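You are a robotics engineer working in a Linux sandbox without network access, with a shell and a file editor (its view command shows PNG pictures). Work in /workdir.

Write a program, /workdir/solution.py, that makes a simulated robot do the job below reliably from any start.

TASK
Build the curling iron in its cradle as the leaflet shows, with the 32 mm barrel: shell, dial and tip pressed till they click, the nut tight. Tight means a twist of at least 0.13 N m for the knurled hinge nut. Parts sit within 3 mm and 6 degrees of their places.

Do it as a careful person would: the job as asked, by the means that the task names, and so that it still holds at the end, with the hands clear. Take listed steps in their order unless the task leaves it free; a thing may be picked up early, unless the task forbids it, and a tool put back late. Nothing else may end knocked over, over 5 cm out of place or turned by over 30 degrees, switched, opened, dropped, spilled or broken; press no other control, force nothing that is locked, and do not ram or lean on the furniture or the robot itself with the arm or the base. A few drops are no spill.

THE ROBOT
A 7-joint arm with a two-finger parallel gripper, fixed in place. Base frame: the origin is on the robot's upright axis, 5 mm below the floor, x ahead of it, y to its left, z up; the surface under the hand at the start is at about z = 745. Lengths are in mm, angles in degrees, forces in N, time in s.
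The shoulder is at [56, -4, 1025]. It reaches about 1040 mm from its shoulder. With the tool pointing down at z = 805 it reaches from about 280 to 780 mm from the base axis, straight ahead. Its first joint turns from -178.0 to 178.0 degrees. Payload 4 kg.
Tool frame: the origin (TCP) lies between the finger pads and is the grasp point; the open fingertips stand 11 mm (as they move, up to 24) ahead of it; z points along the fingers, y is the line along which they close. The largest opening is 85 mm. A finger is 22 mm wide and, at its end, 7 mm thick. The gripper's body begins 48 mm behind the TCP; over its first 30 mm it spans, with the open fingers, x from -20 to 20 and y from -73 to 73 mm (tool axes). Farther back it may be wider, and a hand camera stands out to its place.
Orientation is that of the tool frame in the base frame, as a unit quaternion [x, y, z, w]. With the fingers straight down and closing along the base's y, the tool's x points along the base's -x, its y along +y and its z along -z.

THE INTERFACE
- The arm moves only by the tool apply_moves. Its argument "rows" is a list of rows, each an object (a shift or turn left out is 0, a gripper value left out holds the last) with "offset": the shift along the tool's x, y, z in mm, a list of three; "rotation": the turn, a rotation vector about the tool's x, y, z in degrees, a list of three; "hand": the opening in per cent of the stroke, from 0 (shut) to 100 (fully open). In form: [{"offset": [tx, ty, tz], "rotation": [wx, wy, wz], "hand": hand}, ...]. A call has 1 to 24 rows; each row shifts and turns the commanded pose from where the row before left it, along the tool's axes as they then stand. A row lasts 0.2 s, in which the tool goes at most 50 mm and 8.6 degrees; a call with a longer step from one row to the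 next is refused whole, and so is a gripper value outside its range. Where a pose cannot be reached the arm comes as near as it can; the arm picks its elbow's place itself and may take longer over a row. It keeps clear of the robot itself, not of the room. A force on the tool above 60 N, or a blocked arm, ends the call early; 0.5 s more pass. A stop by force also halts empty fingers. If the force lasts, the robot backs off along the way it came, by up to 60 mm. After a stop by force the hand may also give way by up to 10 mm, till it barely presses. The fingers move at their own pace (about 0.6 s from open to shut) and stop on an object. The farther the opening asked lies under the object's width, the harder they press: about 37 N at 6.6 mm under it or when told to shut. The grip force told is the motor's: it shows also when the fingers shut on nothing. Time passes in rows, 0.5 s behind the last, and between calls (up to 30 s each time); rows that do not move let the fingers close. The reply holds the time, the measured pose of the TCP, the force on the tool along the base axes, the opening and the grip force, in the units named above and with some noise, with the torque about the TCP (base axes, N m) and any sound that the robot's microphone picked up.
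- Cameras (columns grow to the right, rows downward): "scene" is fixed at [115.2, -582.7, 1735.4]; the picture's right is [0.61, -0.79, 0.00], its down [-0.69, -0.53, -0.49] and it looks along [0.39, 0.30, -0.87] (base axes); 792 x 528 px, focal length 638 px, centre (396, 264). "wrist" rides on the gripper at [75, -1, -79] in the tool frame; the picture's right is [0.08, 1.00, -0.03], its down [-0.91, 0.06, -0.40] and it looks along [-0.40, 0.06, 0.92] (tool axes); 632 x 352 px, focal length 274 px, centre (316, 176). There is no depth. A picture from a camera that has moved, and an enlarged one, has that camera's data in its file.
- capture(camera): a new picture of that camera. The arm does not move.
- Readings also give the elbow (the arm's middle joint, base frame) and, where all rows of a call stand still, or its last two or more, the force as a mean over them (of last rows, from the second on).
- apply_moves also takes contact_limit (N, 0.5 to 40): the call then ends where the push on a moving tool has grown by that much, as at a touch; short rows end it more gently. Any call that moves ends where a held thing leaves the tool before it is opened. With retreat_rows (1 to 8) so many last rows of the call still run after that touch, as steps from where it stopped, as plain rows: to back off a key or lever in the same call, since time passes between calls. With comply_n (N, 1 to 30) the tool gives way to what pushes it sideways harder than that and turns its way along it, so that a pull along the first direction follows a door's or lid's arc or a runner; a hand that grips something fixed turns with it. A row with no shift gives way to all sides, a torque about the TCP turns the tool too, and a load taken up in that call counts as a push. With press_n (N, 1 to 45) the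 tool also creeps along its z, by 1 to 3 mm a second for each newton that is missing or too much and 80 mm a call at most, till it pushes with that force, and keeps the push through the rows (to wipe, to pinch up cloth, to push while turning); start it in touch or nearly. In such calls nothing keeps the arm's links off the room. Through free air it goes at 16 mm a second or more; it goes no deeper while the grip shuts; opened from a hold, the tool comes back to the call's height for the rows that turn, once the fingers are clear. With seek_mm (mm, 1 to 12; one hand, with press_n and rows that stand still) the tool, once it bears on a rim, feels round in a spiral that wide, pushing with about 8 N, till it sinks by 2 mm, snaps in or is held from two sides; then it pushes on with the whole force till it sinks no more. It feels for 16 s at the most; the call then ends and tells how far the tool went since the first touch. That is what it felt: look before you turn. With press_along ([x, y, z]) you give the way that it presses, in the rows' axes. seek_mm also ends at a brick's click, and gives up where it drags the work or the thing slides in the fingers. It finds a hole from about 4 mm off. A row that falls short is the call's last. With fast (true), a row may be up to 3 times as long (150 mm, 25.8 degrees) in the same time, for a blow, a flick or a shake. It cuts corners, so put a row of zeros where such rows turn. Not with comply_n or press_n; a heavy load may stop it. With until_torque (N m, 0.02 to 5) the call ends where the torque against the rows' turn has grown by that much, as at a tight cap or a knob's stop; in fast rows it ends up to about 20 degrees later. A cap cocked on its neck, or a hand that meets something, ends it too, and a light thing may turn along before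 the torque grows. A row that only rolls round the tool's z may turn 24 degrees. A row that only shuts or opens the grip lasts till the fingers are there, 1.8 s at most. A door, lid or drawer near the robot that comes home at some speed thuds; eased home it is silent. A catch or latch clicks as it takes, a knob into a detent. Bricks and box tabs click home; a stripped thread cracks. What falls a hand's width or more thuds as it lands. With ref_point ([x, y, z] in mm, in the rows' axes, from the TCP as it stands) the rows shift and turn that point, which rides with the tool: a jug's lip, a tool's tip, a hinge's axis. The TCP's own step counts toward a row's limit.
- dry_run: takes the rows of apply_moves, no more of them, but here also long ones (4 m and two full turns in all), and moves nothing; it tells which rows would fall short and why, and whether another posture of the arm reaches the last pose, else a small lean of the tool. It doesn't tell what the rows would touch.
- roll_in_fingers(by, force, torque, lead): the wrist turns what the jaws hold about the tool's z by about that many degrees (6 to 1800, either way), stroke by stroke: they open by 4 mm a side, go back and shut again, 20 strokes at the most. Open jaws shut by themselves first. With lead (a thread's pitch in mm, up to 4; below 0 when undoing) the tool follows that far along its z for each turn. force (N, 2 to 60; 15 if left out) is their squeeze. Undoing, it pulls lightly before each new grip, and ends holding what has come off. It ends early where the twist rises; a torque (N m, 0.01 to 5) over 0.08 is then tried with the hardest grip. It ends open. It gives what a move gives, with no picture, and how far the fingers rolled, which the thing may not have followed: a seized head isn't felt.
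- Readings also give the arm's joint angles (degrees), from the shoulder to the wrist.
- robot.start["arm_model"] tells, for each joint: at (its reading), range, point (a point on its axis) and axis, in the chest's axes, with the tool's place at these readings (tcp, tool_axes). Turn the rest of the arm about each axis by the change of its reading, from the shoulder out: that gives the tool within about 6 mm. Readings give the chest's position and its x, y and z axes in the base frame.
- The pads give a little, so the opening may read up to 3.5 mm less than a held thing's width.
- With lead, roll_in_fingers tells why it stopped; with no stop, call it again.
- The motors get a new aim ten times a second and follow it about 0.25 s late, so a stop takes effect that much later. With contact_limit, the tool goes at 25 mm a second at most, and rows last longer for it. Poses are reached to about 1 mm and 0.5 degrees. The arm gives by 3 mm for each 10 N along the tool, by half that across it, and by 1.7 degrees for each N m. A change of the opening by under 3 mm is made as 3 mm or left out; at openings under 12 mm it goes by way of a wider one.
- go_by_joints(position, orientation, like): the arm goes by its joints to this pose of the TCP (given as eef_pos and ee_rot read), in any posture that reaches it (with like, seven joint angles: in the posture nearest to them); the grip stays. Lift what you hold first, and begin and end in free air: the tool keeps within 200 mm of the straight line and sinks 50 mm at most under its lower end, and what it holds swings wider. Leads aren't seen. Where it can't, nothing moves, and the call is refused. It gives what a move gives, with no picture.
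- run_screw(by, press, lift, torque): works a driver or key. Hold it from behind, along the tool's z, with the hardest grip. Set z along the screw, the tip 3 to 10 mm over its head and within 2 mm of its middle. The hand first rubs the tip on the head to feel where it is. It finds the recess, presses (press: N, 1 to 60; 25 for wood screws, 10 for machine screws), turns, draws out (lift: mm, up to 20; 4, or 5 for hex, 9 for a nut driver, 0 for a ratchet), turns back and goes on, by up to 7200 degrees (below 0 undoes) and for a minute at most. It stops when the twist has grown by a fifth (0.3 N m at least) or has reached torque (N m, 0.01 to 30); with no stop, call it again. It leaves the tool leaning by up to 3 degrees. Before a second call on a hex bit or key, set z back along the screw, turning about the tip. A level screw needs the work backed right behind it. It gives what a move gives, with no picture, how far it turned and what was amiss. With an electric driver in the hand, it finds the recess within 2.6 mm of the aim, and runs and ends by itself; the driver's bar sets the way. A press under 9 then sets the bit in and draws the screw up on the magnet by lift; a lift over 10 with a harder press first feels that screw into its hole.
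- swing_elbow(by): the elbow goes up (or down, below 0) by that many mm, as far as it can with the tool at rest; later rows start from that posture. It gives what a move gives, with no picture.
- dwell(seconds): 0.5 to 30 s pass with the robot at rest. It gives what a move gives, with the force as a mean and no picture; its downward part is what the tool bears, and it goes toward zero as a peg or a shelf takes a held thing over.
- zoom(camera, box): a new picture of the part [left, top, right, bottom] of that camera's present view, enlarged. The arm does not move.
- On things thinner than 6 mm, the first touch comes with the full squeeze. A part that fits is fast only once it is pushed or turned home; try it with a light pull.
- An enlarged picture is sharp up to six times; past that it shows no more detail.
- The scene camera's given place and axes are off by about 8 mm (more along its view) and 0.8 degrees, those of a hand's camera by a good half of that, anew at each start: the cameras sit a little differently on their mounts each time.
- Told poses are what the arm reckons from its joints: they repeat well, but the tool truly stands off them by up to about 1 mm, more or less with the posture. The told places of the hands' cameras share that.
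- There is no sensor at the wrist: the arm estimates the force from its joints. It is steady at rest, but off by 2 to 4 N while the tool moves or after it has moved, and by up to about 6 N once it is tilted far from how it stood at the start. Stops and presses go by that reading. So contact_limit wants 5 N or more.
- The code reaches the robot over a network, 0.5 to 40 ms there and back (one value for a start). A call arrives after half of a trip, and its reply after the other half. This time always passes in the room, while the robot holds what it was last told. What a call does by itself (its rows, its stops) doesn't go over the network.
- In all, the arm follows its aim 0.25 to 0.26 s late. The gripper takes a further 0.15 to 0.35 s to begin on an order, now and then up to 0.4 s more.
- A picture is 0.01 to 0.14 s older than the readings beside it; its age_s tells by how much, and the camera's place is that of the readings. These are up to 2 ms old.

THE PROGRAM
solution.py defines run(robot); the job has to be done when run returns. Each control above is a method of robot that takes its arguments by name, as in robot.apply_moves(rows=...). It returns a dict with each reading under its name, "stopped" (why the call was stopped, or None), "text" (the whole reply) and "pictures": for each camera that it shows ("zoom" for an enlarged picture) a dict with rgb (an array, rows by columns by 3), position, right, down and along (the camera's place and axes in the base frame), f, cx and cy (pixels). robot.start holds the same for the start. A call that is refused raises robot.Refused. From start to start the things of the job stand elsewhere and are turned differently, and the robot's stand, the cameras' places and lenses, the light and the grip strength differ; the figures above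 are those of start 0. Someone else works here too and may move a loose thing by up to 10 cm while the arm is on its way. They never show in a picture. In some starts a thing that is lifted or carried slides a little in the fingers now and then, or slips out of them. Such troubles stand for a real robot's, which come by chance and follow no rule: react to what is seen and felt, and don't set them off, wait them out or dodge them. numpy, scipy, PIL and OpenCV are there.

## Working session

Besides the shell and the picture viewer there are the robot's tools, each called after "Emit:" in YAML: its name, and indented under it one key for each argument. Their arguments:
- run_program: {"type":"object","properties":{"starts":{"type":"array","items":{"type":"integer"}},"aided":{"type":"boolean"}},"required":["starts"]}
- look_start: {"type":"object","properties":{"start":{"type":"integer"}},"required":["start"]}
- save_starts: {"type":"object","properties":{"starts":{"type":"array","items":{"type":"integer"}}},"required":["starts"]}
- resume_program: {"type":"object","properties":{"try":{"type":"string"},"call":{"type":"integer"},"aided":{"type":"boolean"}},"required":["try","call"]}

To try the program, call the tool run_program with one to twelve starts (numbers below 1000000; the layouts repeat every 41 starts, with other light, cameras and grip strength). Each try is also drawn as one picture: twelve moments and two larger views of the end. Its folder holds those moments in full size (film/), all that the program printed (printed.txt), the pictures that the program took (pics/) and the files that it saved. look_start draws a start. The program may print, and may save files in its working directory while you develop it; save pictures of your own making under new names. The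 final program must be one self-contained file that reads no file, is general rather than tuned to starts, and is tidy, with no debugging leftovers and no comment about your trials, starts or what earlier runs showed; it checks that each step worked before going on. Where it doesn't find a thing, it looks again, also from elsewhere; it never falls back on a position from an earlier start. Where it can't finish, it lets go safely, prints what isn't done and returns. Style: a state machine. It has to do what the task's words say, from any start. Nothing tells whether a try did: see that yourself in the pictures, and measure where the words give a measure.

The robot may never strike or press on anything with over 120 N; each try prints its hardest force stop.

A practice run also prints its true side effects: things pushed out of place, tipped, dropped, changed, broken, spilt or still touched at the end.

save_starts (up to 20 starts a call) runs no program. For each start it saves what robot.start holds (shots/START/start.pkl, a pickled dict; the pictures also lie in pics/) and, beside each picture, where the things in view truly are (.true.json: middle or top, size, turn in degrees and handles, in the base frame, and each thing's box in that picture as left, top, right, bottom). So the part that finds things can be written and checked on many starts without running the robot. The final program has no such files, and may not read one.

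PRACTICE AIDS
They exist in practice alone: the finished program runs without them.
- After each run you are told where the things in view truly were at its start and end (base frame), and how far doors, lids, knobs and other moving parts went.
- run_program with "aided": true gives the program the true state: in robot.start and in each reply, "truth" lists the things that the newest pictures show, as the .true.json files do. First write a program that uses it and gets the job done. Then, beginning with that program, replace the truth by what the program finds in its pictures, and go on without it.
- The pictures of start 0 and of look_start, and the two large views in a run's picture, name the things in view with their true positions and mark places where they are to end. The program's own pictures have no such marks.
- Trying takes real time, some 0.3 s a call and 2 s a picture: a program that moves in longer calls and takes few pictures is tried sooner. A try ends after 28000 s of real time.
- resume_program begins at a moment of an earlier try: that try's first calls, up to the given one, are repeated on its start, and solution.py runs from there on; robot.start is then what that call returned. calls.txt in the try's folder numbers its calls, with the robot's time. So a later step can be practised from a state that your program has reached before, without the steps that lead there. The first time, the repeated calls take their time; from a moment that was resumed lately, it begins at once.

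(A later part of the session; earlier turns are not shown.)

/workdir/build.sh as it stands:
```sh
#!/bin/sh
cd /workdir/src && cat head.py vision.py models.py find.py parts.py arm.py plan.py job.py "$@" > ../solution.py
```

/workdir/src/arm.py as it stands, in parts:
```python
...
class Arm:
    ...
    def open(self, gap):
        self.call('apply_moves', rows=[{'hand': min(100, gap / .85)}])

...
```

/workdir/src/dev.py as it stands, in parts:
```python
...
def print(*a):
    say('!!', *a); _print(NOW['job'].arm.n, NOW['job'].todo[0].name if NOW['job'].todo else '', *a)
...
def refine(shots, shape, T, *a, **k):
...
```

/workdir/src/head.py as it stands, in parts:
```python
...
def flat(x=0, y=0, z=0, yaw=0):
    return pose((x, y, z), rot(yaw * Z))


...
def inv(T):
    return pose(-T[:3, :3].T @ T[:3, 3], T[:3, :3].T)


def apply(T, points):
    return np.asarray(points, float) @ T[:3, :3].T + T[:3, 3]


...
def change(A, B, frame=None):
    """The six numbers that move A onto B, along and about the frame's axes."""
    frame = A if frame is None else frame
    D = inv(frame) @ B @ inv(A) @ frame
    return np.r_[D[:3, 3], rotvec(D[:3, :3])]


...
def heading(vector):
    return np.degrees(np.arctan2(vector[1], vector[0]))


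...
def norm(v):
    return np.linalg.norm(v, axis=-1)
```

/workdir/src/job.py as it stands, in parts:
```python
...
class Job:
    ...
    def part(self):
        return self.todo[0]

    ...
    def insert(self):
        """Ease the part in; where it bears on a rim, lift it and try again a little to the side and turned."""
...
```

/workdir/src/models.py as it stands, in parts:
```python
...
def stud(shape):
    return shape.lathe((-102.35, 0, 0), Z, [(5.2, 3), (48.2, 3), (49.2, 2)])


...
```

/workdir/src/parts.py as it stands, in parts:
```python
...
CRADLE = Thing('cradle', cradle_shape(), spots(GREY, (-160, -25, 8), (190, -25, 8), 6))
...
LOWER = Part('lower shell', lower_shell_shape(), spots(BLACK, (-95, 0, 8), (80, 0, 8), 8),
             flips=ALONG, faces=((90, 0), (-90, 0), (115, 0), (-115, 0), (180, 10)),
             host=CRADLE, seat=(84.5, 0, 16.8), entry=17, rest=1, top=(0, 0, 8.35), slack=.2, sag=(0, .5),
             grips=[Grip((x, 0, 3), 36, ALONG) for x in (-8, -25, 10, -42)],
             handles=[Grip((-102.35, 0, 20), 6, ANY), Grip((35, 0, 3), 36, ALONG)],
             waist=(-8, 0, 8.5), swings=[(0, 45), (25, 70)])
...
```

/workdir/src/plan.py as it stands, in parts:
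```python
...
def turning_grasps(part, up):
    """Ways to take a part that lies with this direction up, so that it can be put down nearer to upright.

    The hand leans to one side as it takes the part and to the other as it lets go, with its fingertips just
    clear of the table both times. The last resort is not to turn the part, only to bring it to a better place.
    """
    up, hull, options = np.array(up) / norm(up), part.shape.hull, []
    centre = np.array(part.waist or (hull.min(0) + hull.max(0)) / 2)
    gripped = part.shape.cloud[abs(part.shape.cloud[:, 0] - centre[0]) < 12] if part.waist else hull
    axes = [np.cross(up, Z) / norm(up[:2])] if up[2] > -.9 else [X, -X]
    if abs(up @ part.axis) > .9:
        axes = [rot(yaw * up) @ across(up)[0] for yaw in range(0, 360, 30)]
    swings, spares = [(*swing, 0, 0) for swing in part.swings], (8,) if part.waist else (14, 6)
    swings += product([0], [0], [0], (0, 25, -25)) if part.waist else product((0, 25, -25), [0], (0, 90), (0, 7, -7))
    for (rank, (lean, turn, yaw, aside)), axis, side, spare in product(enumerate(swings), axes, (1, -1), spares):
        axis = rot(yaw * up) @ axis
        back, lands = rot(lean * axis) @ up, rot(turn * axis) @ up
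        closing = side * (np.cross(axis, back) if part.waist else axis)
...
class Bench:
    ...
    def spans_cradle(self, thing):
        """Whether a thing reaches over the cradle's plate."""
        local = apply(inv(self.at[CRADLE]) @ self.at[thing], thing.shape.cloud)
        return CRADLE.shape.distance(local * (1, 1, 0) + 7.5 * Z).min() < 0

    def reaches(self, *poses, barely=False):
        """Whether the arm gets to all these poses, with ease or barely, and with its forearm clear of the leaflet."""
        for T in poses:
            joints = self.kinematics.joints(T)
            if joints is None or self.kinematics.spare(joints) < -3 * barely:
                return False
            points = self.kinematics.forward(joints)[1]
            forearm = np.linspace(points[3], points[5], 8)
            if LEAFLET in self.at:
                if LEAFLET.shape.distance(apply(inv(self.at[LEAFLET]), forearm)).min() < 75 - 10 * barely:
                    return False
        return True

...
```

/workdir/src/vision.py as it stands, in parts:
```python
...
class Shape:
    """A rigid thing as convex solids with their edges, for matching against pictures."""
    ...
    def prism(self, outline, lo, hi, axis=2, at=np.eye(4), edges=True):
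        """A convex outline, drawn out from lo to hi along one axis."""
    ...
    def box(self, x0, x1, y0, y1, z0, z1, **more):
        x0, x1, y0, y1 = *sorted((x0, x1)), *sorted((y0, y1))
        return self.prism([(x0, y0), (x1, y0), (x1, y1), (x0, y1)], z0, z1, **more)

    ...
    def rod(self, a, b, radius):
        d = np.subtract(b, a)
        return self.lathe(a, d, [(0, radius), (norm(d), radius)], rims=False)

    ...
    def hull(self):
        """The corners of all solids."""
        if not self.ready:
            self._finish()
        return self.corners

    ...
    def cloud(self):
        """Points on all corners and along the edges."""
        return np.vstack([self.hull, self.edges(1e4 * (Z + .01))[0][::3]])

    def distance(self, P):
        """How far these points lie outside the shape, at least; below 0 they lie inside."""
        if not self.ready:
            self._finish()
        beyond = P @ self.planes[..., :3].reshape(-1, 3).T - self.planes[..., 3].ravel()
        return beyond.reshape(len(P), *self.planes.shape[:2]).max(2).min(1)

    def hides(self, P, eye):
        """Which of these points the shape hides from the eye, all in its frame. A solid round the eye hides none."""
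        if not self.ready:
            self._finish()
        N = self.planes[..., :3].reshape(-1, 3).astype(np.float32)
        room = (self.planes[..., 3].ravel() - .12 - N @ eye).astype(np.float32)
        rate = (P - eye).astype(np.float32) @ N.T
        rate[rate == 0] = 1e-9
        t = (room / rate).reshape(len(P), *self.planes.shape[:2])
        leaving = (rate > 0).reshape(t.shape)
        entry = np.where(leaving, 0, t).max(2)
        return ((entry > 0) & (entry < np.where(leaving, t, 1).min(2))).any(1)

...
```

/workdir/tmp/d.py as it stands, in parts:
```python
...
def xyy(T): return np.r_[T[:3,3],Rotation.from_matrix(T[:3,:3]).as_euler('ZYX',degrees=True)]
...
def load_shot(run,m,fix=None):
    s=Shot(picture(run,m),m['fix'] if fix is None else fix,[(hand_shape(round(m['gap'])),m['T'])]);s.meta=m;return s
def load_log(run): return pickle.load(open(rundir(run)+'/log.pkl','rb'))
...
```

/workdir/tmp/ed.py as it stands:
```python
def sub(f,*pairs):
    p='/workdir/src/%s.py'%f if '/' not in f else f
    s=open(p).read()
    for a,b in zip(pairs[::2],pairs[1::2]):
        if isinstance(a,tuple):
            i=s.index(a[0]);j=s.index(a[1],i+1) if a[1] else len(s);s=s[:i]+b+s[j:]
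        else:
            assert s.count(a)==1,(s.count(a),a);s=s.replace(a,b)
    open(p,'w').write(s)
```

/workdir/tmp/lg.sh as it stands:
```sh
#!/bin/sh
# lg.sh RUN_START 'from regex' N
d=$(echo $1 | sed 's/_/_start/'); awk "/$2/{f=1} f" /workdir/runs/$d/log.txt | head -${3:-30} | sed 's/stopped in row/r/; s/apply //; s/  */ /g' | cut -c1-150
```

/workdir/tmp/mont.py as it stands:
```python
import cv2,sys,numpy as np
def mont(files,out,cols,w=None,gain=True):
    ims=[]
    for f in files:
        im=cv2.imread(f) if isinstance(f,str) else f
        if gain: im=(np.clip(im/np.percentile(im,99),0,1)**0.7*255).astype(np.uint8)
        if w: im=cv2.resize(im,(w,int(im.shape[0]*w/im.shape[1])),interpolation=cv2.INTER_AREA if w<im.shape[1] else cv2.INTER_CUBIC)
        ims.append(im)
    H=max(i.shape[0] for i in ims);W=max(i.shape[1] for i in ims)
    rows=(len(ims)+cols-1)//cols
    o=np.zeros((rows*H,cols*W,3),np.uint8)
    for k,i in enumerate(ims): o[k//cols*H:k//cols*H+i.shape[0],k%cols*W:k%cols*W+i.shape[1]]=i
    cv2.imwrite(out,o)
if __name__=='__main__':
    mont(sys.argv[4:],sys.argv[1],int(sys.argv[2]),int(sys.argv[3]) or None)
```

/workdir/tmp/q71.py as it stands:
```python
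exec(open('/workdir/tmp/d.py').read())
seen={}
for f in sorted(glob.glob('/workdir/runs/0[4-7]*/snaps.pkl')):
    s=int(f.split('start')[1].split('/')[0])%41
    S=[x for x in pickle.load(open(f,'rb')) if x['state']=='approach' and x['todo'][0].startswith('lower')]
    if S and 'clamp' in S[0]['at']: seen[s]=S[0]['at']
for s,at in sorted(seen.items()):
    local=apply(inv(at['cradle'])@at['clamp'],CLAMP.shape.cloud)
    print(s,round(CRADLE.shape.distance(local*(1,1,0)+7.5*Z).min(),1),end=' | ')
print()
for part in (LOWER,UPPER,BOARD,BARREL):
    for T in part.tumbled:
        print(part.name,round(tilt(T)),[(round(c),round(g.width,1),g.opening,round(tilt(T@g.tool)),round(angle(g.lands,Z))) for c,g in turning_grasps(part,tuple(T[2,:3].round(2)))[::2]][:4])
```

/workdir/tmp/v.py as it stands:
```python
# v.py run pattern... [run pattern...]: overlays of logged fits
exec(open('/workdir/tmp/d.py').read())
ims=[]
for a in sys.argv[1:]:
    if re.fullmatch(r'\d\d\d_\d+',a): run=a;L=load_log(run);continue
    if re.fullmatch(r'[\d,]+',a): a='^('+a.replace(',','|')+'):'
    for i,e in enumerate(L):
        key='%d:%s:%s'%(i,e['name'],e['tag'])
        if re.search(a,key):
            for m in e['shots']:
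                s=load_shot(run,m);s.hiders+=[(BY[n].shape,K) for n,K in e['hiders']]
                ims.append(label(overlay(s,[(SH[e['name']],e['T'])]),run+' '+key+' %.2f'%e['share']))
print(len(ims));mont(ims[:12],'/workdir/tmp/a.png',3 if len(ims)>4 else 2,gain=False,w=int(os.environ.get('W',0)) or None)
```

```bash
cd /workdir && cat > tmp/e39.py <<'E'
import sys; sys.path.insert(0,'/workdir/tmp')
from ed import sub
sub('plan',
"""    centre = np.array(part.waist or (hull.min(0) + hull.max(0)) / 2)
    gripped = part.shape.cloud[abs(part.shape.cloud[:, 0] - centre[0]) < 12] if part.waist else hull
""","""    centre = np.array(part.waist or (hull.min(0) + hull.max(0)) / 2)
    gripped = part.shape.section(centre) if part.waist else hull
""",
("""        \"\"\"Whether a thing reaches over the cradle's plate""","    def reaches"),
"""        \"\"\"Whether a thing reaches over the strip of the cradle on which the iron is built.\"\"\"
        local = apply(inv(self.at[CRADLE]) @ self.at[thing], thing.shape.cloud)
        return (abs(local[:, :2] - (15, 0)) < (185, 25)).all(1).any()

""")
sub('vision',"""    def hides(self, P, eye):""","""    def section(self, centre):
        \"\"\"Points that fill the shape's section across x, round this centre.\"\"\"
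        grid = centre + np.mgrid[:1, -20:20:.5, -20:20:.5].reshape(3, -1).T
        return grid[self.distance(grid) < .25]

    def hides(self, P, eye):""")
E
python3 tmp/e39.py; python3 tmp/q71.py | tail -15 | sed 's/np.float64//g'; grep -n "" runs/078_start116/calls.txt | sed -n 150,200p | awk '{printf "%s %s %s; ", $1,$2,$4}'; ./build.sh dev.py
```

```text
lower shell 90 [(17, (17.0), 25, 180, 45), (32, (29.6), 38, 155, 20), (121, (17.0), 25, 180, 90), (123, (17.0), 25, 180, 90)]
lower shell 90 [(17, (17.0), 25, 180, 45), (32, (29.6), 38, 155, 20), (121, (17.0), 25, 180, 90), (123, (17.0), 25, 180, 90)]
lower shell 115 [(19, (17.1), 25, 155, 45), (29, (29.5), 37, 180, 70), (133, (29.5), 37, 180, 115), (135, (29.5), 37, 180, 115)]
lower shell 115 [(19, (17.1), 25, 155, 45), (29, (29.5), 37, 180, 70), (133, (29.5), 37, 180, 115), (135, (29.5), 37, 180, 115)]
lower shell 170 [(35, (35.5), 43, 180, 134), (35, (35.5), 43, 180, 134), (40, (38.0), 46, 155, 110), (40, (38.0), 46, 155, 110)]
upper shell 90 [(17, (17.0), 25, 180, 45), (119, (17.0), 25, 180, 90), (121, (17.0), 25, 180, 90), (123, (17.0), 25, 180, 90)]
upper shell 90 [(17, (17.0), 25, 180, 45), (119, (17.0), 25, 180, 90), (121, (17.0), 25, 180, 90), (123, (17.0), 25, 180, 90)]
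upper shell 180 [(36, (36.0), 44, 180, 135), (36, (36.0), 44, 180, 135), (138, (36.0), 44, 180, 180), (138, (36.0), 44, 180, 180)]
board 100 [(21, (19.1), 27, 170, 45), (22, (22.2), 30, 180, 55), (126, (22.2), 30, 180, 100), (128, (22.2), 30, 180, 100)]
board 100 [(21, (19.1), 27, 170, 45), (22, (22.2), 30, 180, 55), (126, (22.2), 30, 180, 100), (128, (22.2), 30, 180, 100)]
32 mm barrel 60 [(32, (31.9), 40, 160, 18), (133, (31.4), 39, 180, 60), (135, (31.4), 39, 180, 60), (137, (31.4), 39, 180, 60)]
32 mm barrel 60 [(32, (31.9), 40, 160, 18), (133, (31.4), 39, 180, 60), (135, (31.4), 39, 180, 60), (137, (31.4), 39, 180, 60)]
32 mm barrel 115 [(32, (31.6), 40, 160, 73), (134, (31.9), 40, 180, 115), (136, (31.9), 40, 180, 115), (138, (31.9), 40, 180, 115)]
32 mm barrel 115 [(32, (31.6), 40, 160, 73), (134, (31.9), 40, 180, 115), (136, (31.9), 40, 180, 115), (138, (31.9), 40, 180, 115)]
32 mm barrel 180 [(32, (32.2), 40, 160, 138), (32, (32.2), 40, 160, 138), (133, (31.0), 39, 180, 180), (133, (31.0), 39, 180, 180)]
150:150 237.5 apply_moves; 151:151 238.3 apply_moves; 152:152 243.7 apply_moves; 153:153 245.5 apply_moves; 154:154 246.9 swing_elbow; 155:155 248.1 dwell; 156:156 248.1 zoom; 157:157 248.2 zoom; 158:158 248.2 zoom; 159:159 253.3 apply_moves; 160:160 254.4 dwell; 161:161 254.4 zoom; 162:162 254.5 zoom; 163:163 254.5 zoom; 164:164 255.5 apply_moves; 165:165 256.2 apply_moves; 166:166 256.9 apply_moves; 167:167 258.7 apply_moves; 168:168 260.5 apply_moves; 169:169 261.5 apply_moves; 170:170 262.6 dwell; 171:171 262.6 zoom; 172:172 262.7 zoom; 173:173 262.7 zoom; 174:174 265.2 apply_moves; 175:175 266.3 dwell; 176:176 267.1 apply_moves; 177:177 269.6 apply_moves; 178:178 270.3 apply_moves; 179:179 271.1 swing_elbow; 180:180 272.3 dwell; 181:181 272.3 capture; 182:182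 273.9 apply_moves; 183:183 275.6 swing_elbow; 184:184 276.8 dwell; 185:185 276.8 capture; 186:186 278.4 apply_moves; 187:187 279.5 dwell; 188:188 279.5 capture; 189:189 287.4 apply_moves; 190:190 288.1 apply_moves; 191:191 289.3 dwell; 192:192 289.3 zoom; 193:193 289.4 zoom; 194:194 291.6 zoom; 195:195 291.6 zoom; 196:196 293.7 zoom; 197:197 293.8 zoom; 198:198 297.9 zoom; 199:199 297.9 zoom; 200:200 300.2 zoom; 
```

Emit:
run_program:
  starts: [40,81]
  aided: true

```text
start 40: the program ran to its end; ended at 1066 s after 760 calls; force stops 0; side effects: none; picture: runs/080_start40/film.png
truly, at the start (base frame, mm): lower handle shell middle [583.0, -443.0, 767.0], turned -110.0 degrees; medium barrel middle [618.0, 234.0, 759.0], turned 75.0 degrees; control board middle [405.0, -441.0, 760.0], turned 135.0 degrees; cord swivel middle [357.0, -311.0, 751.0], turned -102.0 degrees; power button middle [383.0, 86.0, 752.0], turned 54.0 degrees; iron clamp middle [548.0, -163.0, 757.0], turned -145.0 degrees; upper handle shell middle [693.0, -426.0, 751.0], turned -67.0 degrees; heat dial middle [357.0, -93.0, 749.0], turned -144.0 degrees; knurled hinge nut middle [460.0, -295.0, 749.0], turned 17.0 degrees; cool tip middle [463.0, 364.0, 758.0], turned 162.0 degrees
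truly, at the end (base frame, mm): lower handle shell middle [569.0, -147.0, 784.0], turned -101.0 degrees; medium barrel middle [595.0, -6.0, 777.0], turned -122.0 degrees; cord swivel middle [551.0, -244.0, 776.0], turned -100.0 degrees; power button middle [562.0, -191.0, 789.0], turned 131.0 degrees; iron clamp middle [565.0, -79.0, 786.0], turned -101.0 degrees; upper handle shell middle [567.0, -161.0, 785.0], turned -101.0 degrees; heat dial middle [573.0, -132.0, 801.0], turned -100.0 degrees; knurled hinge nut middle [585.0, -61.0, 805.0], turned 96.0 degrees; cool tip middle [613.0, 93.0, 777.0], turned -62.0 degrees
760  The curling iron is built.
cpu 57

start 81: the program ran to its end; ended at 1082 s after 785 calls; force stops 0; side effects: none; picture: runs/080_start81/film.png
truly, at the start (base frame, mm): lower handle shell middle [583.0, -443.0, 767.0], turned -110.0 degrees; medium barrel middle [618.0, 234.0, 759.0], turned 75.0 degrees; control board middle [405.0, -441.0, 760.0], turned 135.0 degrees; cord swivel middle [357.0, -311.0, 751.0], turned -102.0 degrees; power button middle [383.0, 86.0, 752.0], turned 54.0 degrees; iron clamp middle [548.0, -164.0, 757.0], turned -145.0 degrees; upper handle shell middle [692.0, -426.0, 751.0], turned -67.0 degrees; heat dial middle [357.0, -93.0, 749.0], turned -144.0 degrees; knurled hinge nut middle [460.0, -295.0, 749.0], turned 17.0 degrees; cool tip middle [464.0, 364.0, 758.0], turned 162.0 degrees; thin barrel middle [530.0, 321.0, 757.0], turned 47.0 degrees; thick barrel middle [729.0, 264.0, 762.0], turned 104.0 degrees
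truly, at the end (base frame, mm): lower handle shell middle [569.0, -147.0, 784.0], turned -100.0 degrees; medium barrel middle [595.0, -5.0, 777.0], turned -108.0 degrees; cord swivel middle [552.0, -244.0, 776.0], turned -100.0 degrees; power button middle [562.0, -190.0, 789.0], turned 133.0 degrees; iron clamp middle [564.0, -79.0, 786.0], turned -100.0 degrees; upper handle shell middle [566.0, -161.0, 785.0], turned -100.0 degrees; heat dial middle [572.0, -131.0, 801.0], turned -100.0 degrees; knurled hinge nut middle [584.0, -60.0, 805.0], turned 98.0 degrees
785  The curling iron is built.
cpu 57
```

```bash
cd /workdir && tmp/lg.sh 080_40 'APPROACH clamp' 14; grep -A4 "APPROACH clamp" runs/080_start40/log.txt | tail -6 | cut -c1-150;  grep -A4 "APPROACH clamp" runs/080_start81/log.txt | tail -6 | cut -c1-150; grep "locate clamp" runs/080_start*/log.txt; ls tmp/x*.py; cat tmp/x$(ls tmp/x*.py | sed 's/[^0-9]//g' | sort -n | tail -1).py
```

```text
117 t174 cpu29 APPROACH clamp 
 #13 sight clamp 3 0.93 [-1.76 -0.08 -0.02 0. 0. 0.28]
 #14 sight clamp 3 0.93 [-0.35 1.02 -0. -0. 0. -0.62]
128 t185 cpu30 TAKE clamp polar [ 450. -24. 768. -121. 0. 0.] final False opening 31 width 17
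 132 F [-0.76, -0.51, 0.8] gap 16.7 
133 t191 cpu30 SET_DOWN clamp 
138 t200 cpu31 INSPECT clamp 
138 t200 cpu31 APPROACH clamp 
138 t200 cpu31 APPROACH lower shell 
 #15 sight lower shell 3 0.98 [-0.37 0.21 0.43 0. 0. -0.06]
 #16 sight lower shell 3 0.97 [ 0.19 0.25 0.32 0. -0. 0.06]
149 t213 cpu34 TAKE lower shell polar [688. -41. 768. -69. -0. -0.] final True opening 50 width 36
 153 F [-0.61, 0.31, 1.6] gap 36.0 
 #17 sight_held lower shell 3 0.98 [ 0.43 0.09 -0.05 -0. 0.35 0.26]
--
524 t630 cpu50 APPROACH clamp 
   #107 sight clamp 3 0.90 [ 2.61  0.84 -0.06  0.    0.    0.29]
   #108 sight clamp 3 0.86 [-0.09 -0.03  0.01  0.   -0.   -0.05]
536 t642 cpu50 TAKE clamp polar [385. -21. 769. 120.   0.   0.] final True opening 19 width 5.4
      543 apply   F [0.25, 1.47, 0.84] gap 5.6  
--
543 t644 cpu50 APPROACH clamp 
   #111 sight clamp 3 0.87 [ 1.6   0.3  -0.18  0.    0.    0.14]
   #112 sight clamp 3 0.87 [ 0.56  0.32 -0.19  0.    0.   -0.08]
555 t655 cpu51 TAKE clamp polar [360.   0. 768.  88.   0.  -0.] final True opening 19 width 5.4
      560 apply   F [1.36, -0.55, -0.66] gap 5.5  
runs/080_start40/log.txt:   #5 locate clamp 2 0.80 [-0.3   0.4  -0.08 -0.    0.   -0.14]
runs/080_start81/log.txt:   #5 locate clamp 2 0.74 [-0.27  0.27  0.01 -0.   -0.    0.01]
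tmp/x1.py
tmp/x2.py
tmp/x20.py
tmp/x21.py
tmp/x22.py
tmp/x23.py
tmp/x3.py
tmp/x4.py
tmp/x5.py
tmp/x6.py
tmp/x7.py
tmp/x8.py
RESUME['job']['setbacks'] = 1
```

Emit:
resume_program:
  try: "078_start116"
  call: 181
  aided: true

```text
start 116: the program ran to its end; ended at 2971 s after 1637 calls; force stops 0; side effects: none; picture: runs/081_start116/film.png
truly, at the start (base frame, mm): lower handle shell middle [730.0, -551.0, 768.0], turned -170.0 degrees; medium barrel middle [508.0, 182.0, 760.0], turned 81.0 degrees; control board middle [320.0, -536.0, 761.0], turned 78.0 degrees; cord swivel middle [277.0, -460.0, 752.0], turned 126.0 degrees; power button middle [327.0, 110.0, 753.0], turned -16.0 degrees; iron clamp middle [352.0, -137.0, 757.0], turned 76.0 degrees; upper handle shell middle [508.0, -513.0, 752.0], turned -63.0 degrees; heat dial middle [414.0, -422.0, 750.0], turned -156.0 degrees; knurled hinge nut middle [457.0, 360.0, 750.0], turned -37.0 degrees; cool tip middle [320.0, 305.0, 759.0], turned -136.0 degrees; leaflet middle [718.0, -265.0, 876.0], turned -92.0 degrees
truly, at the end (base frame, mm): lower handle shell middle [348.0, -259.0, 756.0], turned -102.0 degrees; medium barrel middle [508.0, 182.0, 760.0], turned 81.0 degrees; control board middle [320.0, -536.0, 761.0], turned 78.0 degrees; cord swivel middle [277.0, -460.0, 752.0], turned 126.0 degrees; power button middle [327.0, 110.0, 753.0], turned -16.0 degrees; iron clamp middle [352.0, -137.0, 757.0], turned 76.0 degrees; upper handle shell middle [508.0, -513.0, 752.0], turned -63.0 degrees; heat dial middle [414.0, -422.0, 750.0], turned -156.0 degrees; knurled hinge nut middle [457.0, 360.0, 750.0], turned -37.0 degrees; cool tip middle [320.0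, 305.0, 759.0], turned -136.0 degrees; leaflet middle [718.0, -265.0, 876.0], turned -92.0 degrees
134 lower shell approach: the lower shell is no longer where it was
432 lower shell look_on_work: the lower shell is not in sight
742 lower shell approach: the lower shell is no longer where it was
1038 lower shell look_on_work: the lower shell is not in sight
1331 lower shell look_on_work: the lower shell is not in sight
1636 lower shell look_on_work: the lower shell is not in sight
1637 lower shell Not done: lower shell, 32 mm barrel, board, swivel, button, upper shell, dial, clamp, nut, tip.
cpu 1650
```

```bash
cd /workdir && grep -n "lower shell" runs/081_start116/log.txt | head -32 | cut -c1-130; python3 - <<'E'
exec(open('/workdir/tmp/d.py').read())
L=load_log('081_116')
for i,e in enumerate(L[:60]):
    if e['name'].startswith('lower') and norm(e['T'][:2,3]-(348,-259))<60: print(i,e['tag'],'%.2f'%e['share'],xyy(e['T']))
E
```

```text
1:0 t272 cpu0 FIND_CRADLE lower shell 
3:43 t317 cpu3 CALIBRATE_CAMERA lower shell 
5:73 t365 cpu5 TAKE_STOCK lower shell 
11:   #6 locate lower shell 1 0.51 [-0.46 -1.7   0.11  0.    0.    0.04]
12:   #7 locate lower shell 2 0.82 [ -4.01  10.56  23.36 115.     0.25   0.16]
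13:   #8 locate lower shell 2 0.49 [-6.23  0.36 -0.    0.    0.   -2.27]
20:126 t459 cpu34 APPROACH lower shell 
21:   #15 sight lower shell 3 0.74 [ 1.83 -0.01 -0.1   0.   -0.16  0.07]
22:!! approach: the lower shell is no longer where it was
23:134 t472 cpu37 RECOVER lower shell 
24:134 t472 cpu37 APPROACH lower shell 
25:134 t472 cpu37 LOOK_FOR_PART lower shell 
26:   #16 locate lower shell 2 0.57 [ 0.63 12.42 17.96 90.   -0.04 -0.04]
27:   #17 locate lower shell 2 0.57 [-28.1  -12.04  17.97   1.27 126.7  126.7 ]
28:   #18 locate lower shell 2 0.43 [-1.03 -1.14  0.07  0.    0.   -0.99]
29:   #19 locate lower shell 2 0.60 [-0.89 -0.03 -0.    0.   -0.28 -0.  ]
30:   #20 locate lower shell 2 0.50 [ -24.35    0.     -3.27    1.38   -0.   -179.99]
31:   #21 locate lower shell 2 0.48 [ 0.37  0.01 -3.6  -0.   -0.21  0.  ]
32:   #22 locate lower shell 2 0.51 [-0.19  0.01 -3.29  0.    0.08  0.  ]
33:   #23 locate lower shell 2 0.57 [ 0.66  0.03  0.05 -0.    0.06 -0.  ]
34:   #24 locate lower shell 2 0.66 [-24.78  -5.33   5.96  -0.12  38.96 175.72]
35:   #25 locate lower shell 2 0.65 [-0.02 -0.29 -0.2   0.   -0.02  0.01]
36:   #26 locate lower shell 2 0.61 [  6.36  -7.69  -3.62 -25.    -0.25   0.06]
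37:   #27 locate lower shell 2 0.50 [-22.12  -3.61   5.28   0.35  38.95 175.68]
38:   #28 locate lower shell 2 0.58 [ 0.13  7.69 -3.41 25.   -0.   -0.  ]
39:   #29 locate lower shell 2 0.54 [ -25.85    7.69   -3.43   -0.     38.96 -175.73]
40:   #30 locate lower shell 2 0.49 [-0.68  3.65  5.17 25.    0.29  0.06]
41:   #31 locate lower shell 2 0.59 [ -21.58   12.16   17.58   11.49 -122.45  122.31]
42:   #32 locate lower shell 2 0.62 [ -0.88 -12.28  13.93 -89.77   7.99   7.72]
43:   #33 locate lower shell 2 0.54 [ -33.64  -11.87   19.71  -11.47 -122.44 -122.3 ]
44:   #34 locate lower shell 2 0.55 [ 0.09 11.88 17.94 90.    0.09  0.09]
45:   #35 locate lower shell 2 0.52 [ -28.46   11.86   17.94   -0.71  126.96 -126.96]
7 locate 0.82 [ 366.96 -276.04  766.31 -102.14   -0.    115.  ]
8 locate 0.49 [ 360.51 -260.18  743.18   77.91    0.      0.  ]
15 sight 0.74 [ 366.67 -277.85  766.35 -102.31   -0.    115.  ]
16 locate 0.57 [ 372.69 -278.08  760.94 -102.16    0.     90.  ]
17 locate 0.57 [ 372.71 -278.09  760.96 -102.16    0.     90.  ]
18 locate 0.43 [ 365.85 -225.66  742.94   77.78   -0.      0.  ]
19 locate 0.60 [ 372.86 -277.84  761.01 -102.14    0.     90.  ]
20 locate 0.50 [ 352.93 -273.54  761.41 -102.39    0.    -90.  ]
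21 locate 0.48 [ 352.76 -273.73  761.6    77.79   -0.     90.  ]
22 locate 0.51 [ 352.93 -273.58  761.41 -102.38    0.    -90.  ]
23 locate 0.57 [ 372.84 -277.99  761.04   77.86   -0.    -90.  ]
24 locate 0.66 [ 367.04 -276.69  766.37 -102.23   -0.    115.  ]
25 locate 0.65 [ 367.   -276.69  766.48 -102.22   -0.    115.  ]
26 locate 0.61 [ 377.54 -256.4   761.15 -102.16   -0.     90.  ]
27 locate 0.50 [ 353.01 -273.53  761.27 -102.38    0.    -90.  ]
28 locate 0.58 [ 372.9  -277.92  761.06   77.89   -0.    -90.  ]
29 locate 0.54 [ 369.98 -291.5   761.04 -102.14    0.     90.  ]
30 locate 0.49 [ 353.03 -273.49  761.25 -102.38    0.    -90.  ]
31 locate 0.59 [ 372.88 -277.86  761.24 -102.15    0.     90.  ]
32 locate 0.62 [ 372.87 -277.88  761.26 -102.15    0.     90.  ]
33 locate 0.54 [ 371.69 -283.47  761.29   77.87   -0.    -90.  ]
34 locate 0.55 [ 371.81 -277.98  768.64 -102.22    0.     90.  ]
35 locate 0.52 [ 371.83 -278.12  768.71   77.82   -0.    -90.  ]
36 locate 0.48 [ 364.82 -229.91  750.75 -102.12    0.     -0.  ]
37 locate 0.48 [ 351.66 -273.67  769.02 -102.35    0.    -90.  ]
38 locate 0.41 [ 351.56 -273.77  768.92   77.82   -0.     90.  ]
39 locate 0.53 [ 371.68 -278.04  768.59 -102.27   -0.     90.  ]
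40 locate 0.49 [ 351.64 -273.62  769.04 -102.28    0.    -90.  ]
41 locate 0.59 [ 367.12 -225.65  769.12 -102.11    0.    -90.  ]
42 locate 0.41 [ 347.86 -291.85  768.96 -102.3    -0.    -90.  ]
43 locate 0.57 [ 366.25 -276.4   774.   -102.19   -0.    115.  ]
44 locate 0.57 [ 372.04 -253.64  774.23 -102.12    0.    115.  ]
45 locate 0.49 [ 351.63 -273.61  769.09 -102.32   -0.    -90.  ]
46 locate 0.53 [ 369.44 -288.2   768.8  -102.17    0.     90.  ]
47 locate 0.51 [ 371.63 -278.05  768.81   77.78   -0.    -90.  ]
48 locate 0.43 [ 346.05 -272.29  774.62 -102.06    0.   -115.  ]
49 locate 0.48 [ 375.98 -257.6   769.19   77.75    0.    -90.  ]
50 locate 0.41 [ 378.56 -247.52  769.22   77.2    -0.    -90.  ]
51 locate 0.22 [ 356.82 -302.19  751.27 -102.19   -0.     -0.  ]
52 locate 0.63 [ 334.83 -268.83  766.62 -101.9    -0.   -115.  ]
53 locate 0.78 [ 368.47 -275.55  766.89 -101.97    0.    115.  ]
54 locate 0.50 [ 345.59 -218.25  766.65   78.26   -0.    115.  ]
55 locate 0.79 [ 368.19 -275.48  766.37 -102.      0.    115.  ]
56 locate 0.38 [ 355.74 -272.34  761.3    78.1    -0.     90.  ]
57 locate 0.42 [ 356.15 -273.31  761.53 -101.94   -0.    -90.  ]
58 locate 0.42 [ 356.19 -273.16  761.48 -101.92   -0.    -90.  ]
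59 locate 0.78 [ 368.42 -275.54  766.37 -101.97    0.    115.  ]
```

```bash
cd /workdir && python3 tmp/v.py 081_116 7,15,24
```

```text
7
```

View /workdir/tmp/a.png

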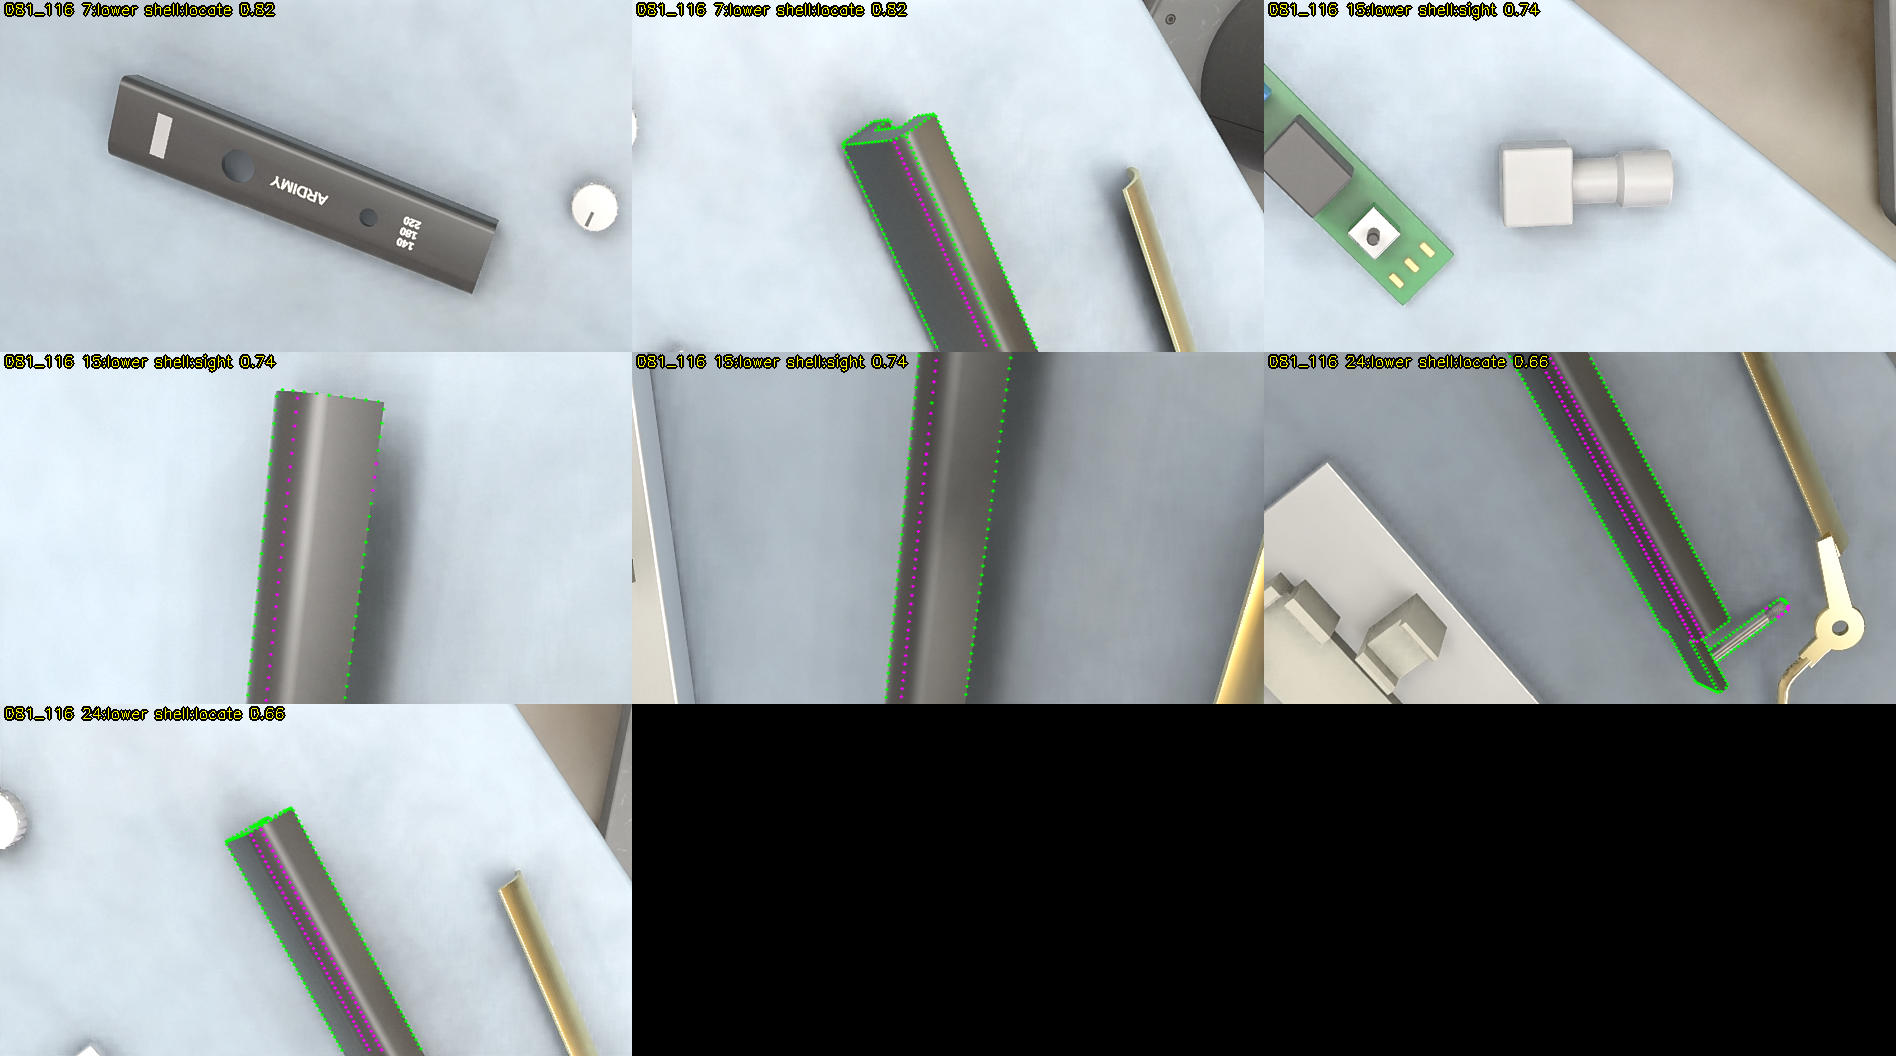

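```bash
cd /workdir && cat > tmp/q72.py <<'E'
exec(open('/workdir/tmp/d.py').read())
def newshape(r):
    s = Shape().box(-81.15, 81.15, -12.4, 12.4, 0, 8.35)
    for k in (-1, 1):
        arc=[(k*(18-r+r*np.sin(a)),r-r*np.cos(a)) for a in np.linspace(0,np.pi/2,5)]
        s.prism([(k * 12.4, 0), *arc, (k * 18, 17), (k * 12.4, 17)], -85.2, 85.2, 0)
        s.rod((-85.2,k*(18-r),r),(85.2,k*(18-r),r),r)
        s.box(k * 85.2, k * 81.15, -7.9, 7.9, 0, 9.3)
        for j in (-1, 1):
            s.box(j * 85.2, j * 81.15, k * 7.9, k * 12.4, 0, 17)
    s.box(-58.7, -56.4, -12.4, 12.4, 8.35, 14.8).box(55.3, 57.6, -12.4, 12.4, 8.35, 14.8)
    s.box(-112.6, -85.2, -10.7, 10.7, 0, 5.2)
    return stud(s)
SS=[LOWER.shape]+[newshape(r) for r in (3.4,4.2,5)]
def go(run,e,dk=0):
    shots=[load_shot(run,dict(m,k=m['k']+dk)) for m in e['shots']]
    for s in shots: s.hiders+=[(BY[n].shape,K) for n,K in e['hiders']]
    fits=[refine(shots,S,e['T'],(3,3,.2,0,0,2),flat(*e['T'][:3,3],heading(e['T'][:,0]))) for S in SS]
    print(run,e['tag'],' | '.join('%.2f %s'%(f.share,change(fits[0].pose,f.pose)[[0,1,5]]) for f in fits))
L=load_log('081_116')
for i in (7,15,24,16): go('081_116',L[i],1)
for run in ('074_70','074_72','074_75','080_40'):
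    L=load_log(run)
    for e in [e for e in L if e['name'].startswith('lower') and e['share']>.8][:7:2]: go(run,e)
E
python3 tmp/q72.py
```

```text
081_116 locate 0.82 [ 0. -0.  0.] | 0.99 [-0.03 -0.01  0.01] | 0.98 [0.03 0.   0.01] | 1.00 [ 0.09 -0.    0.01]
081_116 sight 0.73 [-0.  0.  0.] | 0.99 [ 0.02  0.02 -0.  ] | 0.98 [-0.01 -0.02 -0.  ] | 0.98 [-0.01  0.01 -0.  ]
081_116 locate 0.66 [ 0.  0. -0.] | 0.99 [ 0.    0.   -0.01] | 0.99 [ 0.02 -0.   -0.02] | 0.99 [ 0.02 -0.01 -0.03]
081_116 locate 0.58 [ 0. -0. -0.] | 0.48 [-0.01  0.02 -0.  ] | 0.48 [-0.04  0.01 -0.  ] | 0.48 [-0.03  0.01 -0.  ]
074_70 locate 0.91 [-0.  0.  0.] | 0.92 [ 0.02 -0.   -0.  ] | 0.91 [-0. -0. -0.] | 0.91 [-0.   -0.02 -0.01]
074_70 sight 0.98 [ 0. -0.  0.] | 0.98 [0. 0. 0.] | 0.98 [0. 0. 0.] | 0.98 [0.   0.02 0.  ]
074_70 sight 0.99 [ 0.  0. -0.] | 0.99 [-0. -0.  0.] | 0.99 [-0. -0.  0.] | 0.99 [-0.01 -0.01  0.01]
074_70 sight_held 0.99 [ 0.  0. -0.] | 0.99 [ 0.  0. -0.] | 0.99 [ 0.01 -0.    0.  ] | 1.00 [-0.01 -0.02  0.01]Traceback (most recent call last):
  File "/workdir/tmp/q72.py", line 23, in <module>
    L=load_log(run)
  File "<string>", line 28, in load_log
  File "<string>", line 14, in rundir
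IndexError: list index out of range
```

```bash
cd /workdir && cat > tmp/e40.py <<'E'
import sys; sys.path.insert(0,'/workdir/tmp')
from ed import sub
sub('models',"""        s.prism([(k * 12.4, 0), (k * 15.4, 0), (k * 18, 3.3), (k * 18, 17), (k * 12.4, 17)], -85.2, 85.2, 0)
""","""        bend = [(k * (13.8 + 4.2 * np.sin(a)), 4.2 - 4.2 * np.cos(a)) for a in np.linspace(0, np.pi / 2, 5)]
        s.prism([(k * 12.4, 0), *bend, (k * 18, 17), (k * 12.4, 17)], -85.2, 85.2, 0)
        s.rod((-85.2, k * 13.8, 4.2), (85.2, k * 13.8, 4.2), 4.2)
""")
E
python3 tmp/e40.py; ./build.sh dev.py; head -30 tmp/x2.py tmp/x8.py tmp/x20.py tmp/x21.py
```

```text
==> tmp/x2.py <==

SH=dict(lower=lower_shell_shape(),barrel=barrel_shape(),board=board_shape(),swivel=swivel_shape(),button=button_shape(),upper=upper_shell_shape(),dial=dial_shape(),clamp=clamp_shape(),nut=nut_shape(),tip=tip_shape(),cradle=cradle_shape())
AT=dict(lower=(538.41,-392.84,-85.25),upper=(300.34,-514.67,-166.72),barrel=(487.93,199.7,-97.24),board=(285.51,-389.86,-150.44),swivel=(430.9,-416.29,39.02),button=(388.98,423.88,-167),dial=(355.27,-403.64,147),nut=(413.93,92.94,130),tip=(398.65,364.36,-117.94),clamp=(369.05,-154.78,90.46))
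# seat, fingertips, width, entry height
PL=dict(lower=((84.5,0,16.8),(-5,0,3),36,16),barrel=((-17.85,0,17.2),(3,0,14),21.8,48),board=((84,0,25.15),(1.6,0,10.5),17.4,12),swivel=((153.85,0,25.15),(0,0,10.2),23.1,12),
 button=((114.5,0,37),(0,0,9),11.8,12),upper=((84.5,0,33.8),(-3,0,2.5),35.6,30),dial=((54.5,0,51.5),(0,0,2.5),21.5,12),clamp=((-17.85,0,29.8),(62,-44,2),5.4,20),nut=((-17.85,0,54.8),(0,0,4.5),21.5,14))
def outline(shape,T):
    return apply(T,shape.edges(apply(inv(T),(500,0,2000)))[0][::3])
def run(robot):
    try: work(robot)
    finally: save()
def work(robot):
    a=Arm(robot);k=a.kinematics
    a.camera_fix=pose((.34,6.88,.52),rot((-.07,-.04,-.24)))
    C=flat(515.48,-76.79,738.25,-96.84);table=738.2
    a.jump(down((500,-200,1000),-100))
    def travel(T):
        a.follow(k.arc(a.aim,T))
    def look(name,T,rng,free,tag,frame=None):
        shots=a.shots(outline(SH[name],T))
        t=time.process_time()
        S=search(shots,SH[name],T,rng,frame) if max(rng)>0 else T
        f=refine(shots,SH[name],S,free,frame,prior=T)
        log(tag,shots,name,f.pose)
        print('  ',tag,name,len(shots),'share %.2f'%f.share,change(T,f.pose),'sd',np.sqrt(np.diag(np.linalg.inv(f.information)))[:3],'cpu %.1f'%(time.process_time()-t))
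        return f.pose
    def guess(name):
        a.shot()
        full=dict(lower='lower handle shell',upper='upper handle shell').get(name)
        for t in a.truth:

==> tmp/x8.py <==

def release(self):
    arm = self.arm; NOW['state'] = 'x'
    def tr(): arm.shot(); return [(t['name'][:6], t['centre'], t['yaw']) for t in arm.truth if 'nut' in t['name'] or 'clamp' in t['name']]
    _print(tr())
    for q in (.13, .2, .2, .26, .32, .4, .5, .65, .8):
        r = arm.call('roll_in_fingers', by=90, force=20, torque=q, lead=1)
        _print(q, r['stopped'], r.get('fingers rolled'), [l for l in r['text'].split('\n') if 'heard' in l], tr())
    self.todo = []
Job.release = release

==> tmp/x20.py <==
def peek(self, tag):
    T = self.seat(DIAL)
    shots = self.close_ups(DIAL, T)
    fit = refine(shots, DIAL.shape, T, (2, 2, 2, 0, 0, 0))
    print(tag, 'pointer %.1f' % heading((inv(T) @ by_pointer(shots[0], fit.pose))[:, 0]), 'missing %.1f' % self.missing, self.clicked, [(t['name'], t['yaw']) for t in self.arm.truth if 'dial' in t['name'] or 'upper' in t['name']])
def press(self):
    peek(self, 'before')
    for force in self.part.forces:
        if not self.clicked:
            self.arm.push(self.way, force); peek(self, force)
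    self.let_go(); peek(self, 'released')
    self.press_down(DIAL, 30); peek(self, 'pressed')
    arm = self.arm
    arm.open(32)
    G = self.seat(DIAL) @ down((0, 0, 5 + fingertips(21.5)), 180)
    arm.settle(raised(G, 15), Z); arm.line(G, contact_limit=8); arm.shut(); arm.rest(); print(arm.reply['moment'])
    peek(self, 'gripped')
    arm.follow(straight(arm.aim, arm.aim @ flat(yaw=5), 1, 1)); print(arm.reply['moment'])
    peek(self, 'turned')
    arm.open(32); arm.line(raised(G, 40), step=9); peek(self, 'left')
Job.press = press

==> tmp/x21.py <==
_app = Job.approach
def approach(self):
    arm = self.arm
    if not NOW.get('once'):
        NOW['once'] = 1; arm.aim = arm.pose
        self.bench.at[BOARD] = flat(600, -264, self.bench.table, 53)
        print(arm.reply['joint angles'], arm.contorted)
        raise Trouble('out of reach')
    print(arm.reply['joint angles'], arm.pose[:3, 3])
    if self.part is SWIVEL: return None
    return _app(self)
Job.approach = approach
```

Emit:
resume_program:
  try: "078_start116"
  call: 181
  aided: true

```text
start 116: the program ran to its end; ended at 1361 s after 765 calls; force stops 0; side effects: none; picture: runs/082_start116/film.png
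truly, at the start (base frame, mm): lower handle shell middle [730.0, -551.0, 768.0], turned -170.0 degrees; medium barrel middle [508.0, 182.0, 760.0], turned 81.0 degrees; control board middle [320.0, -536.0, 761.0], turned 78.0 degrees; cord swivel middle [277.0, -460.0, 752.0], turned 126.0 degrees; power button middle [327.0, 110.0, 753.0], turned -16.0 degrees; iron clamp middle [352.0, -137.0, 757.0], turned 76.0 degrees; upper handle shell middle [508.0, -513.0, 752.0], turned -63.0 degrees; heat dial middle [414.0, -422.0, 750.0], turned -156.0 degrees; knurled hinge nut middle [457.0, 360.0, 750.0], turned -37.0 degrees; cool tip middle [320.0, 305.0, 759.0], turned -136.0 degrees; leaflet middle [718.0, -265.0, 876.0], turned -92.0 degrees
truly, at the end (base frame, mm): lower handle shell middle [520.0, -215.0, 785.0], turned -93.0 degrees; medium barrel middle [527.0, -71.0, 778.0], turned 177.0 degrees; cord swivel middle [516.0, -314.0, 777.0], turned -93.0 degrees; power button middle [520.0, -258.0, 790.0], turned 75.0 degrees; iron clamp middle [507.0, -147.0, 787.0], turned -93.0 degrees; upper handle shell middle [520.0, -229.0, 786.0], turned -93.0 degrees; heat dial middle [522.0, -198.0, 802.0], turned -93.0 degrees; knurled hinge nut middle [525.0, -127.0, 806.0], turned 52.0 degrees; leaflet middle [718.0, -265.0, 876.0], turned -92.0 degrees
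765  The curling iron is built.
cpu 87
```

```bash
cd /workdir && grep -il "drop" tmp/*.py src/*.py | head; for d in runs/*/; do if grep -q "held thing left" $d/printed.txt 2>/dev/null; then echo "$(basename $d) $(grep 'held thing left' $d/printed.txt | sed 's/: stopped.*//' | tr '\n' ',' | cut -c1-70) => $(grep -E 'is built|Not done' $d/printed.txt | cut -c1-50)"; fi; done; ls runs | wc -l
```

```text
tmp/dev.py
tmp/x22.py
src/vision.py
014_start14 45 t63 held  F [-1.6, 0.1, 1.5] gap 0.0 49.6 stopped in row 3: the hel => 
032_start9 476 dial carry, => 522 dial Not done: dial, clamp, nut, tip
035_start50 447 dial carry, => 
036_start50 stopped in row 1: the held thing left the tool; the commande, => 
039_start50 498 dial look_for_part, => 
044_start89 445 upper shell carry, => 
054_start179 511 dial carry, => 664 dial Not done: dial, clamp, nut, tip.
059_start226 621 clamp carry, => 623 clamp Not done: clamp, nut, tip.
062_start246 398 upper shell carry, => 765  The curling iron is built.
062_start253 290 swivel take, => 790  The curling iron is built.
063_start268 164 lower shell carry, => 775  The curling iron is built.
066_start30 take, => The curling iron is built.
066_start37 carry, => The curling iron is built.
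067_start30 135 lower shell set_down, => 764  The curling iron is built.
074_start121 138 lower shell set_down, => 807  The curling iron is built.
074_start76 289 swivel take, => 749  The curling iron is built.
074_start79 531 dial set_down, => 991 dial Not done: dial, clamp, nut, tip.
078_start116 carry, => Not done: lower shell, 32 mm barrel, board, swivel
296
```

```bash
cd /workdir && grep -h "held thing left" runs/0[3-9]*/printed.txt | sed 's/: the held.*//' | tr '\n' ';'; echo; cat tmp/x22.py; grep -A12 "held thing left" runs/059_start226/log.txt | cut -c1-160 | head -20
```

```text
476 dial carry: stopped in row 8;447 dial carry: stopped in row 6;stopped in row 1;498 dial look_for_part: stopped in row 6;445 upper shell carry: stopped in row 17;511 dial carry: stopped in row 16;621 clamp carry: stopped in row 3;398 upper shell carry: stopped in row 8;290 swivel take: stopped in row 2;164 lower shell carry: stopped in row 6;take: stopped in row 2;carry: stopped in row 7;135 lower shell set_down: stopped in row 7;138 lower shell set_down: stopped in row 5;289 swivel take: stopped in row 2;531 dial set_down: stopped in row 7;carry: stopped in row 9;

# fault injection: let each part fall once on its way
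DROP = globals().get('DROP') or {p: 0 for p in STEPS}
_carry = Job.carry
def carry(self):
    global PATIENCE; PATIENCE = 5
    arm, part = self.arm, self.part
    if part not in DROP: return _carry(self)
    roll = DROP.pop(part)
    if roll:
        g = self.grasp._replace(lands=Z); T = self.bench.free_place(part, self.held, arm.aim, g)
        self.travel(raised(T @ inv(self.held), 70)); P = arm.aim @ self.held
        for r in (roll, -roll):
            G = P @ pose(R=rot(r * X)) @ inv(self.held)
            G = raised(G, self.bench.table + 4 - min(apply(G @ K, s.hull)[:, 2].min() for s, K in [(hand_shape(50), np.eye(4)), (part.shape, self.held)]))
            if self.bench.reaches(G) and self.bench.room(hand_shape(50), G) > 5: self.travel(G); break
    else:
        goal = raised(pose(-part.entry * self.way) @ self.goal_for(self.held), 18)
        path = self.bench.route(arm.aim, goal, self.load()); path = [S for A, B in zip([arm.aim, *path], path) for S in straight(A, B, 12, 4)]
        arm.follow(path[:int(len(path) * np.random.uniform(.1, FAR))])
    arm.open(self.grasp.width + 12); arm.line(backed(arm.aim, 50)); arm.shut()
    raise Trouble('let fall')
carry.__name__ = 'carry'; Job.carry = carry; FAR = .6
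      621 apply   F [1.1, 2.4, -1.4] gap 0.0 stopped in row 3: the held thing left the tool; the commanded pose is now the measured one 
!! carry: stopped in row 3: the held thing left the tool; the commanded pose is now the measured one
621 t707 cpu61 RECOVER clamp 
622 t708 cpu61 FINISH clamp 
!! Not done: clamp, nut, tip.
```

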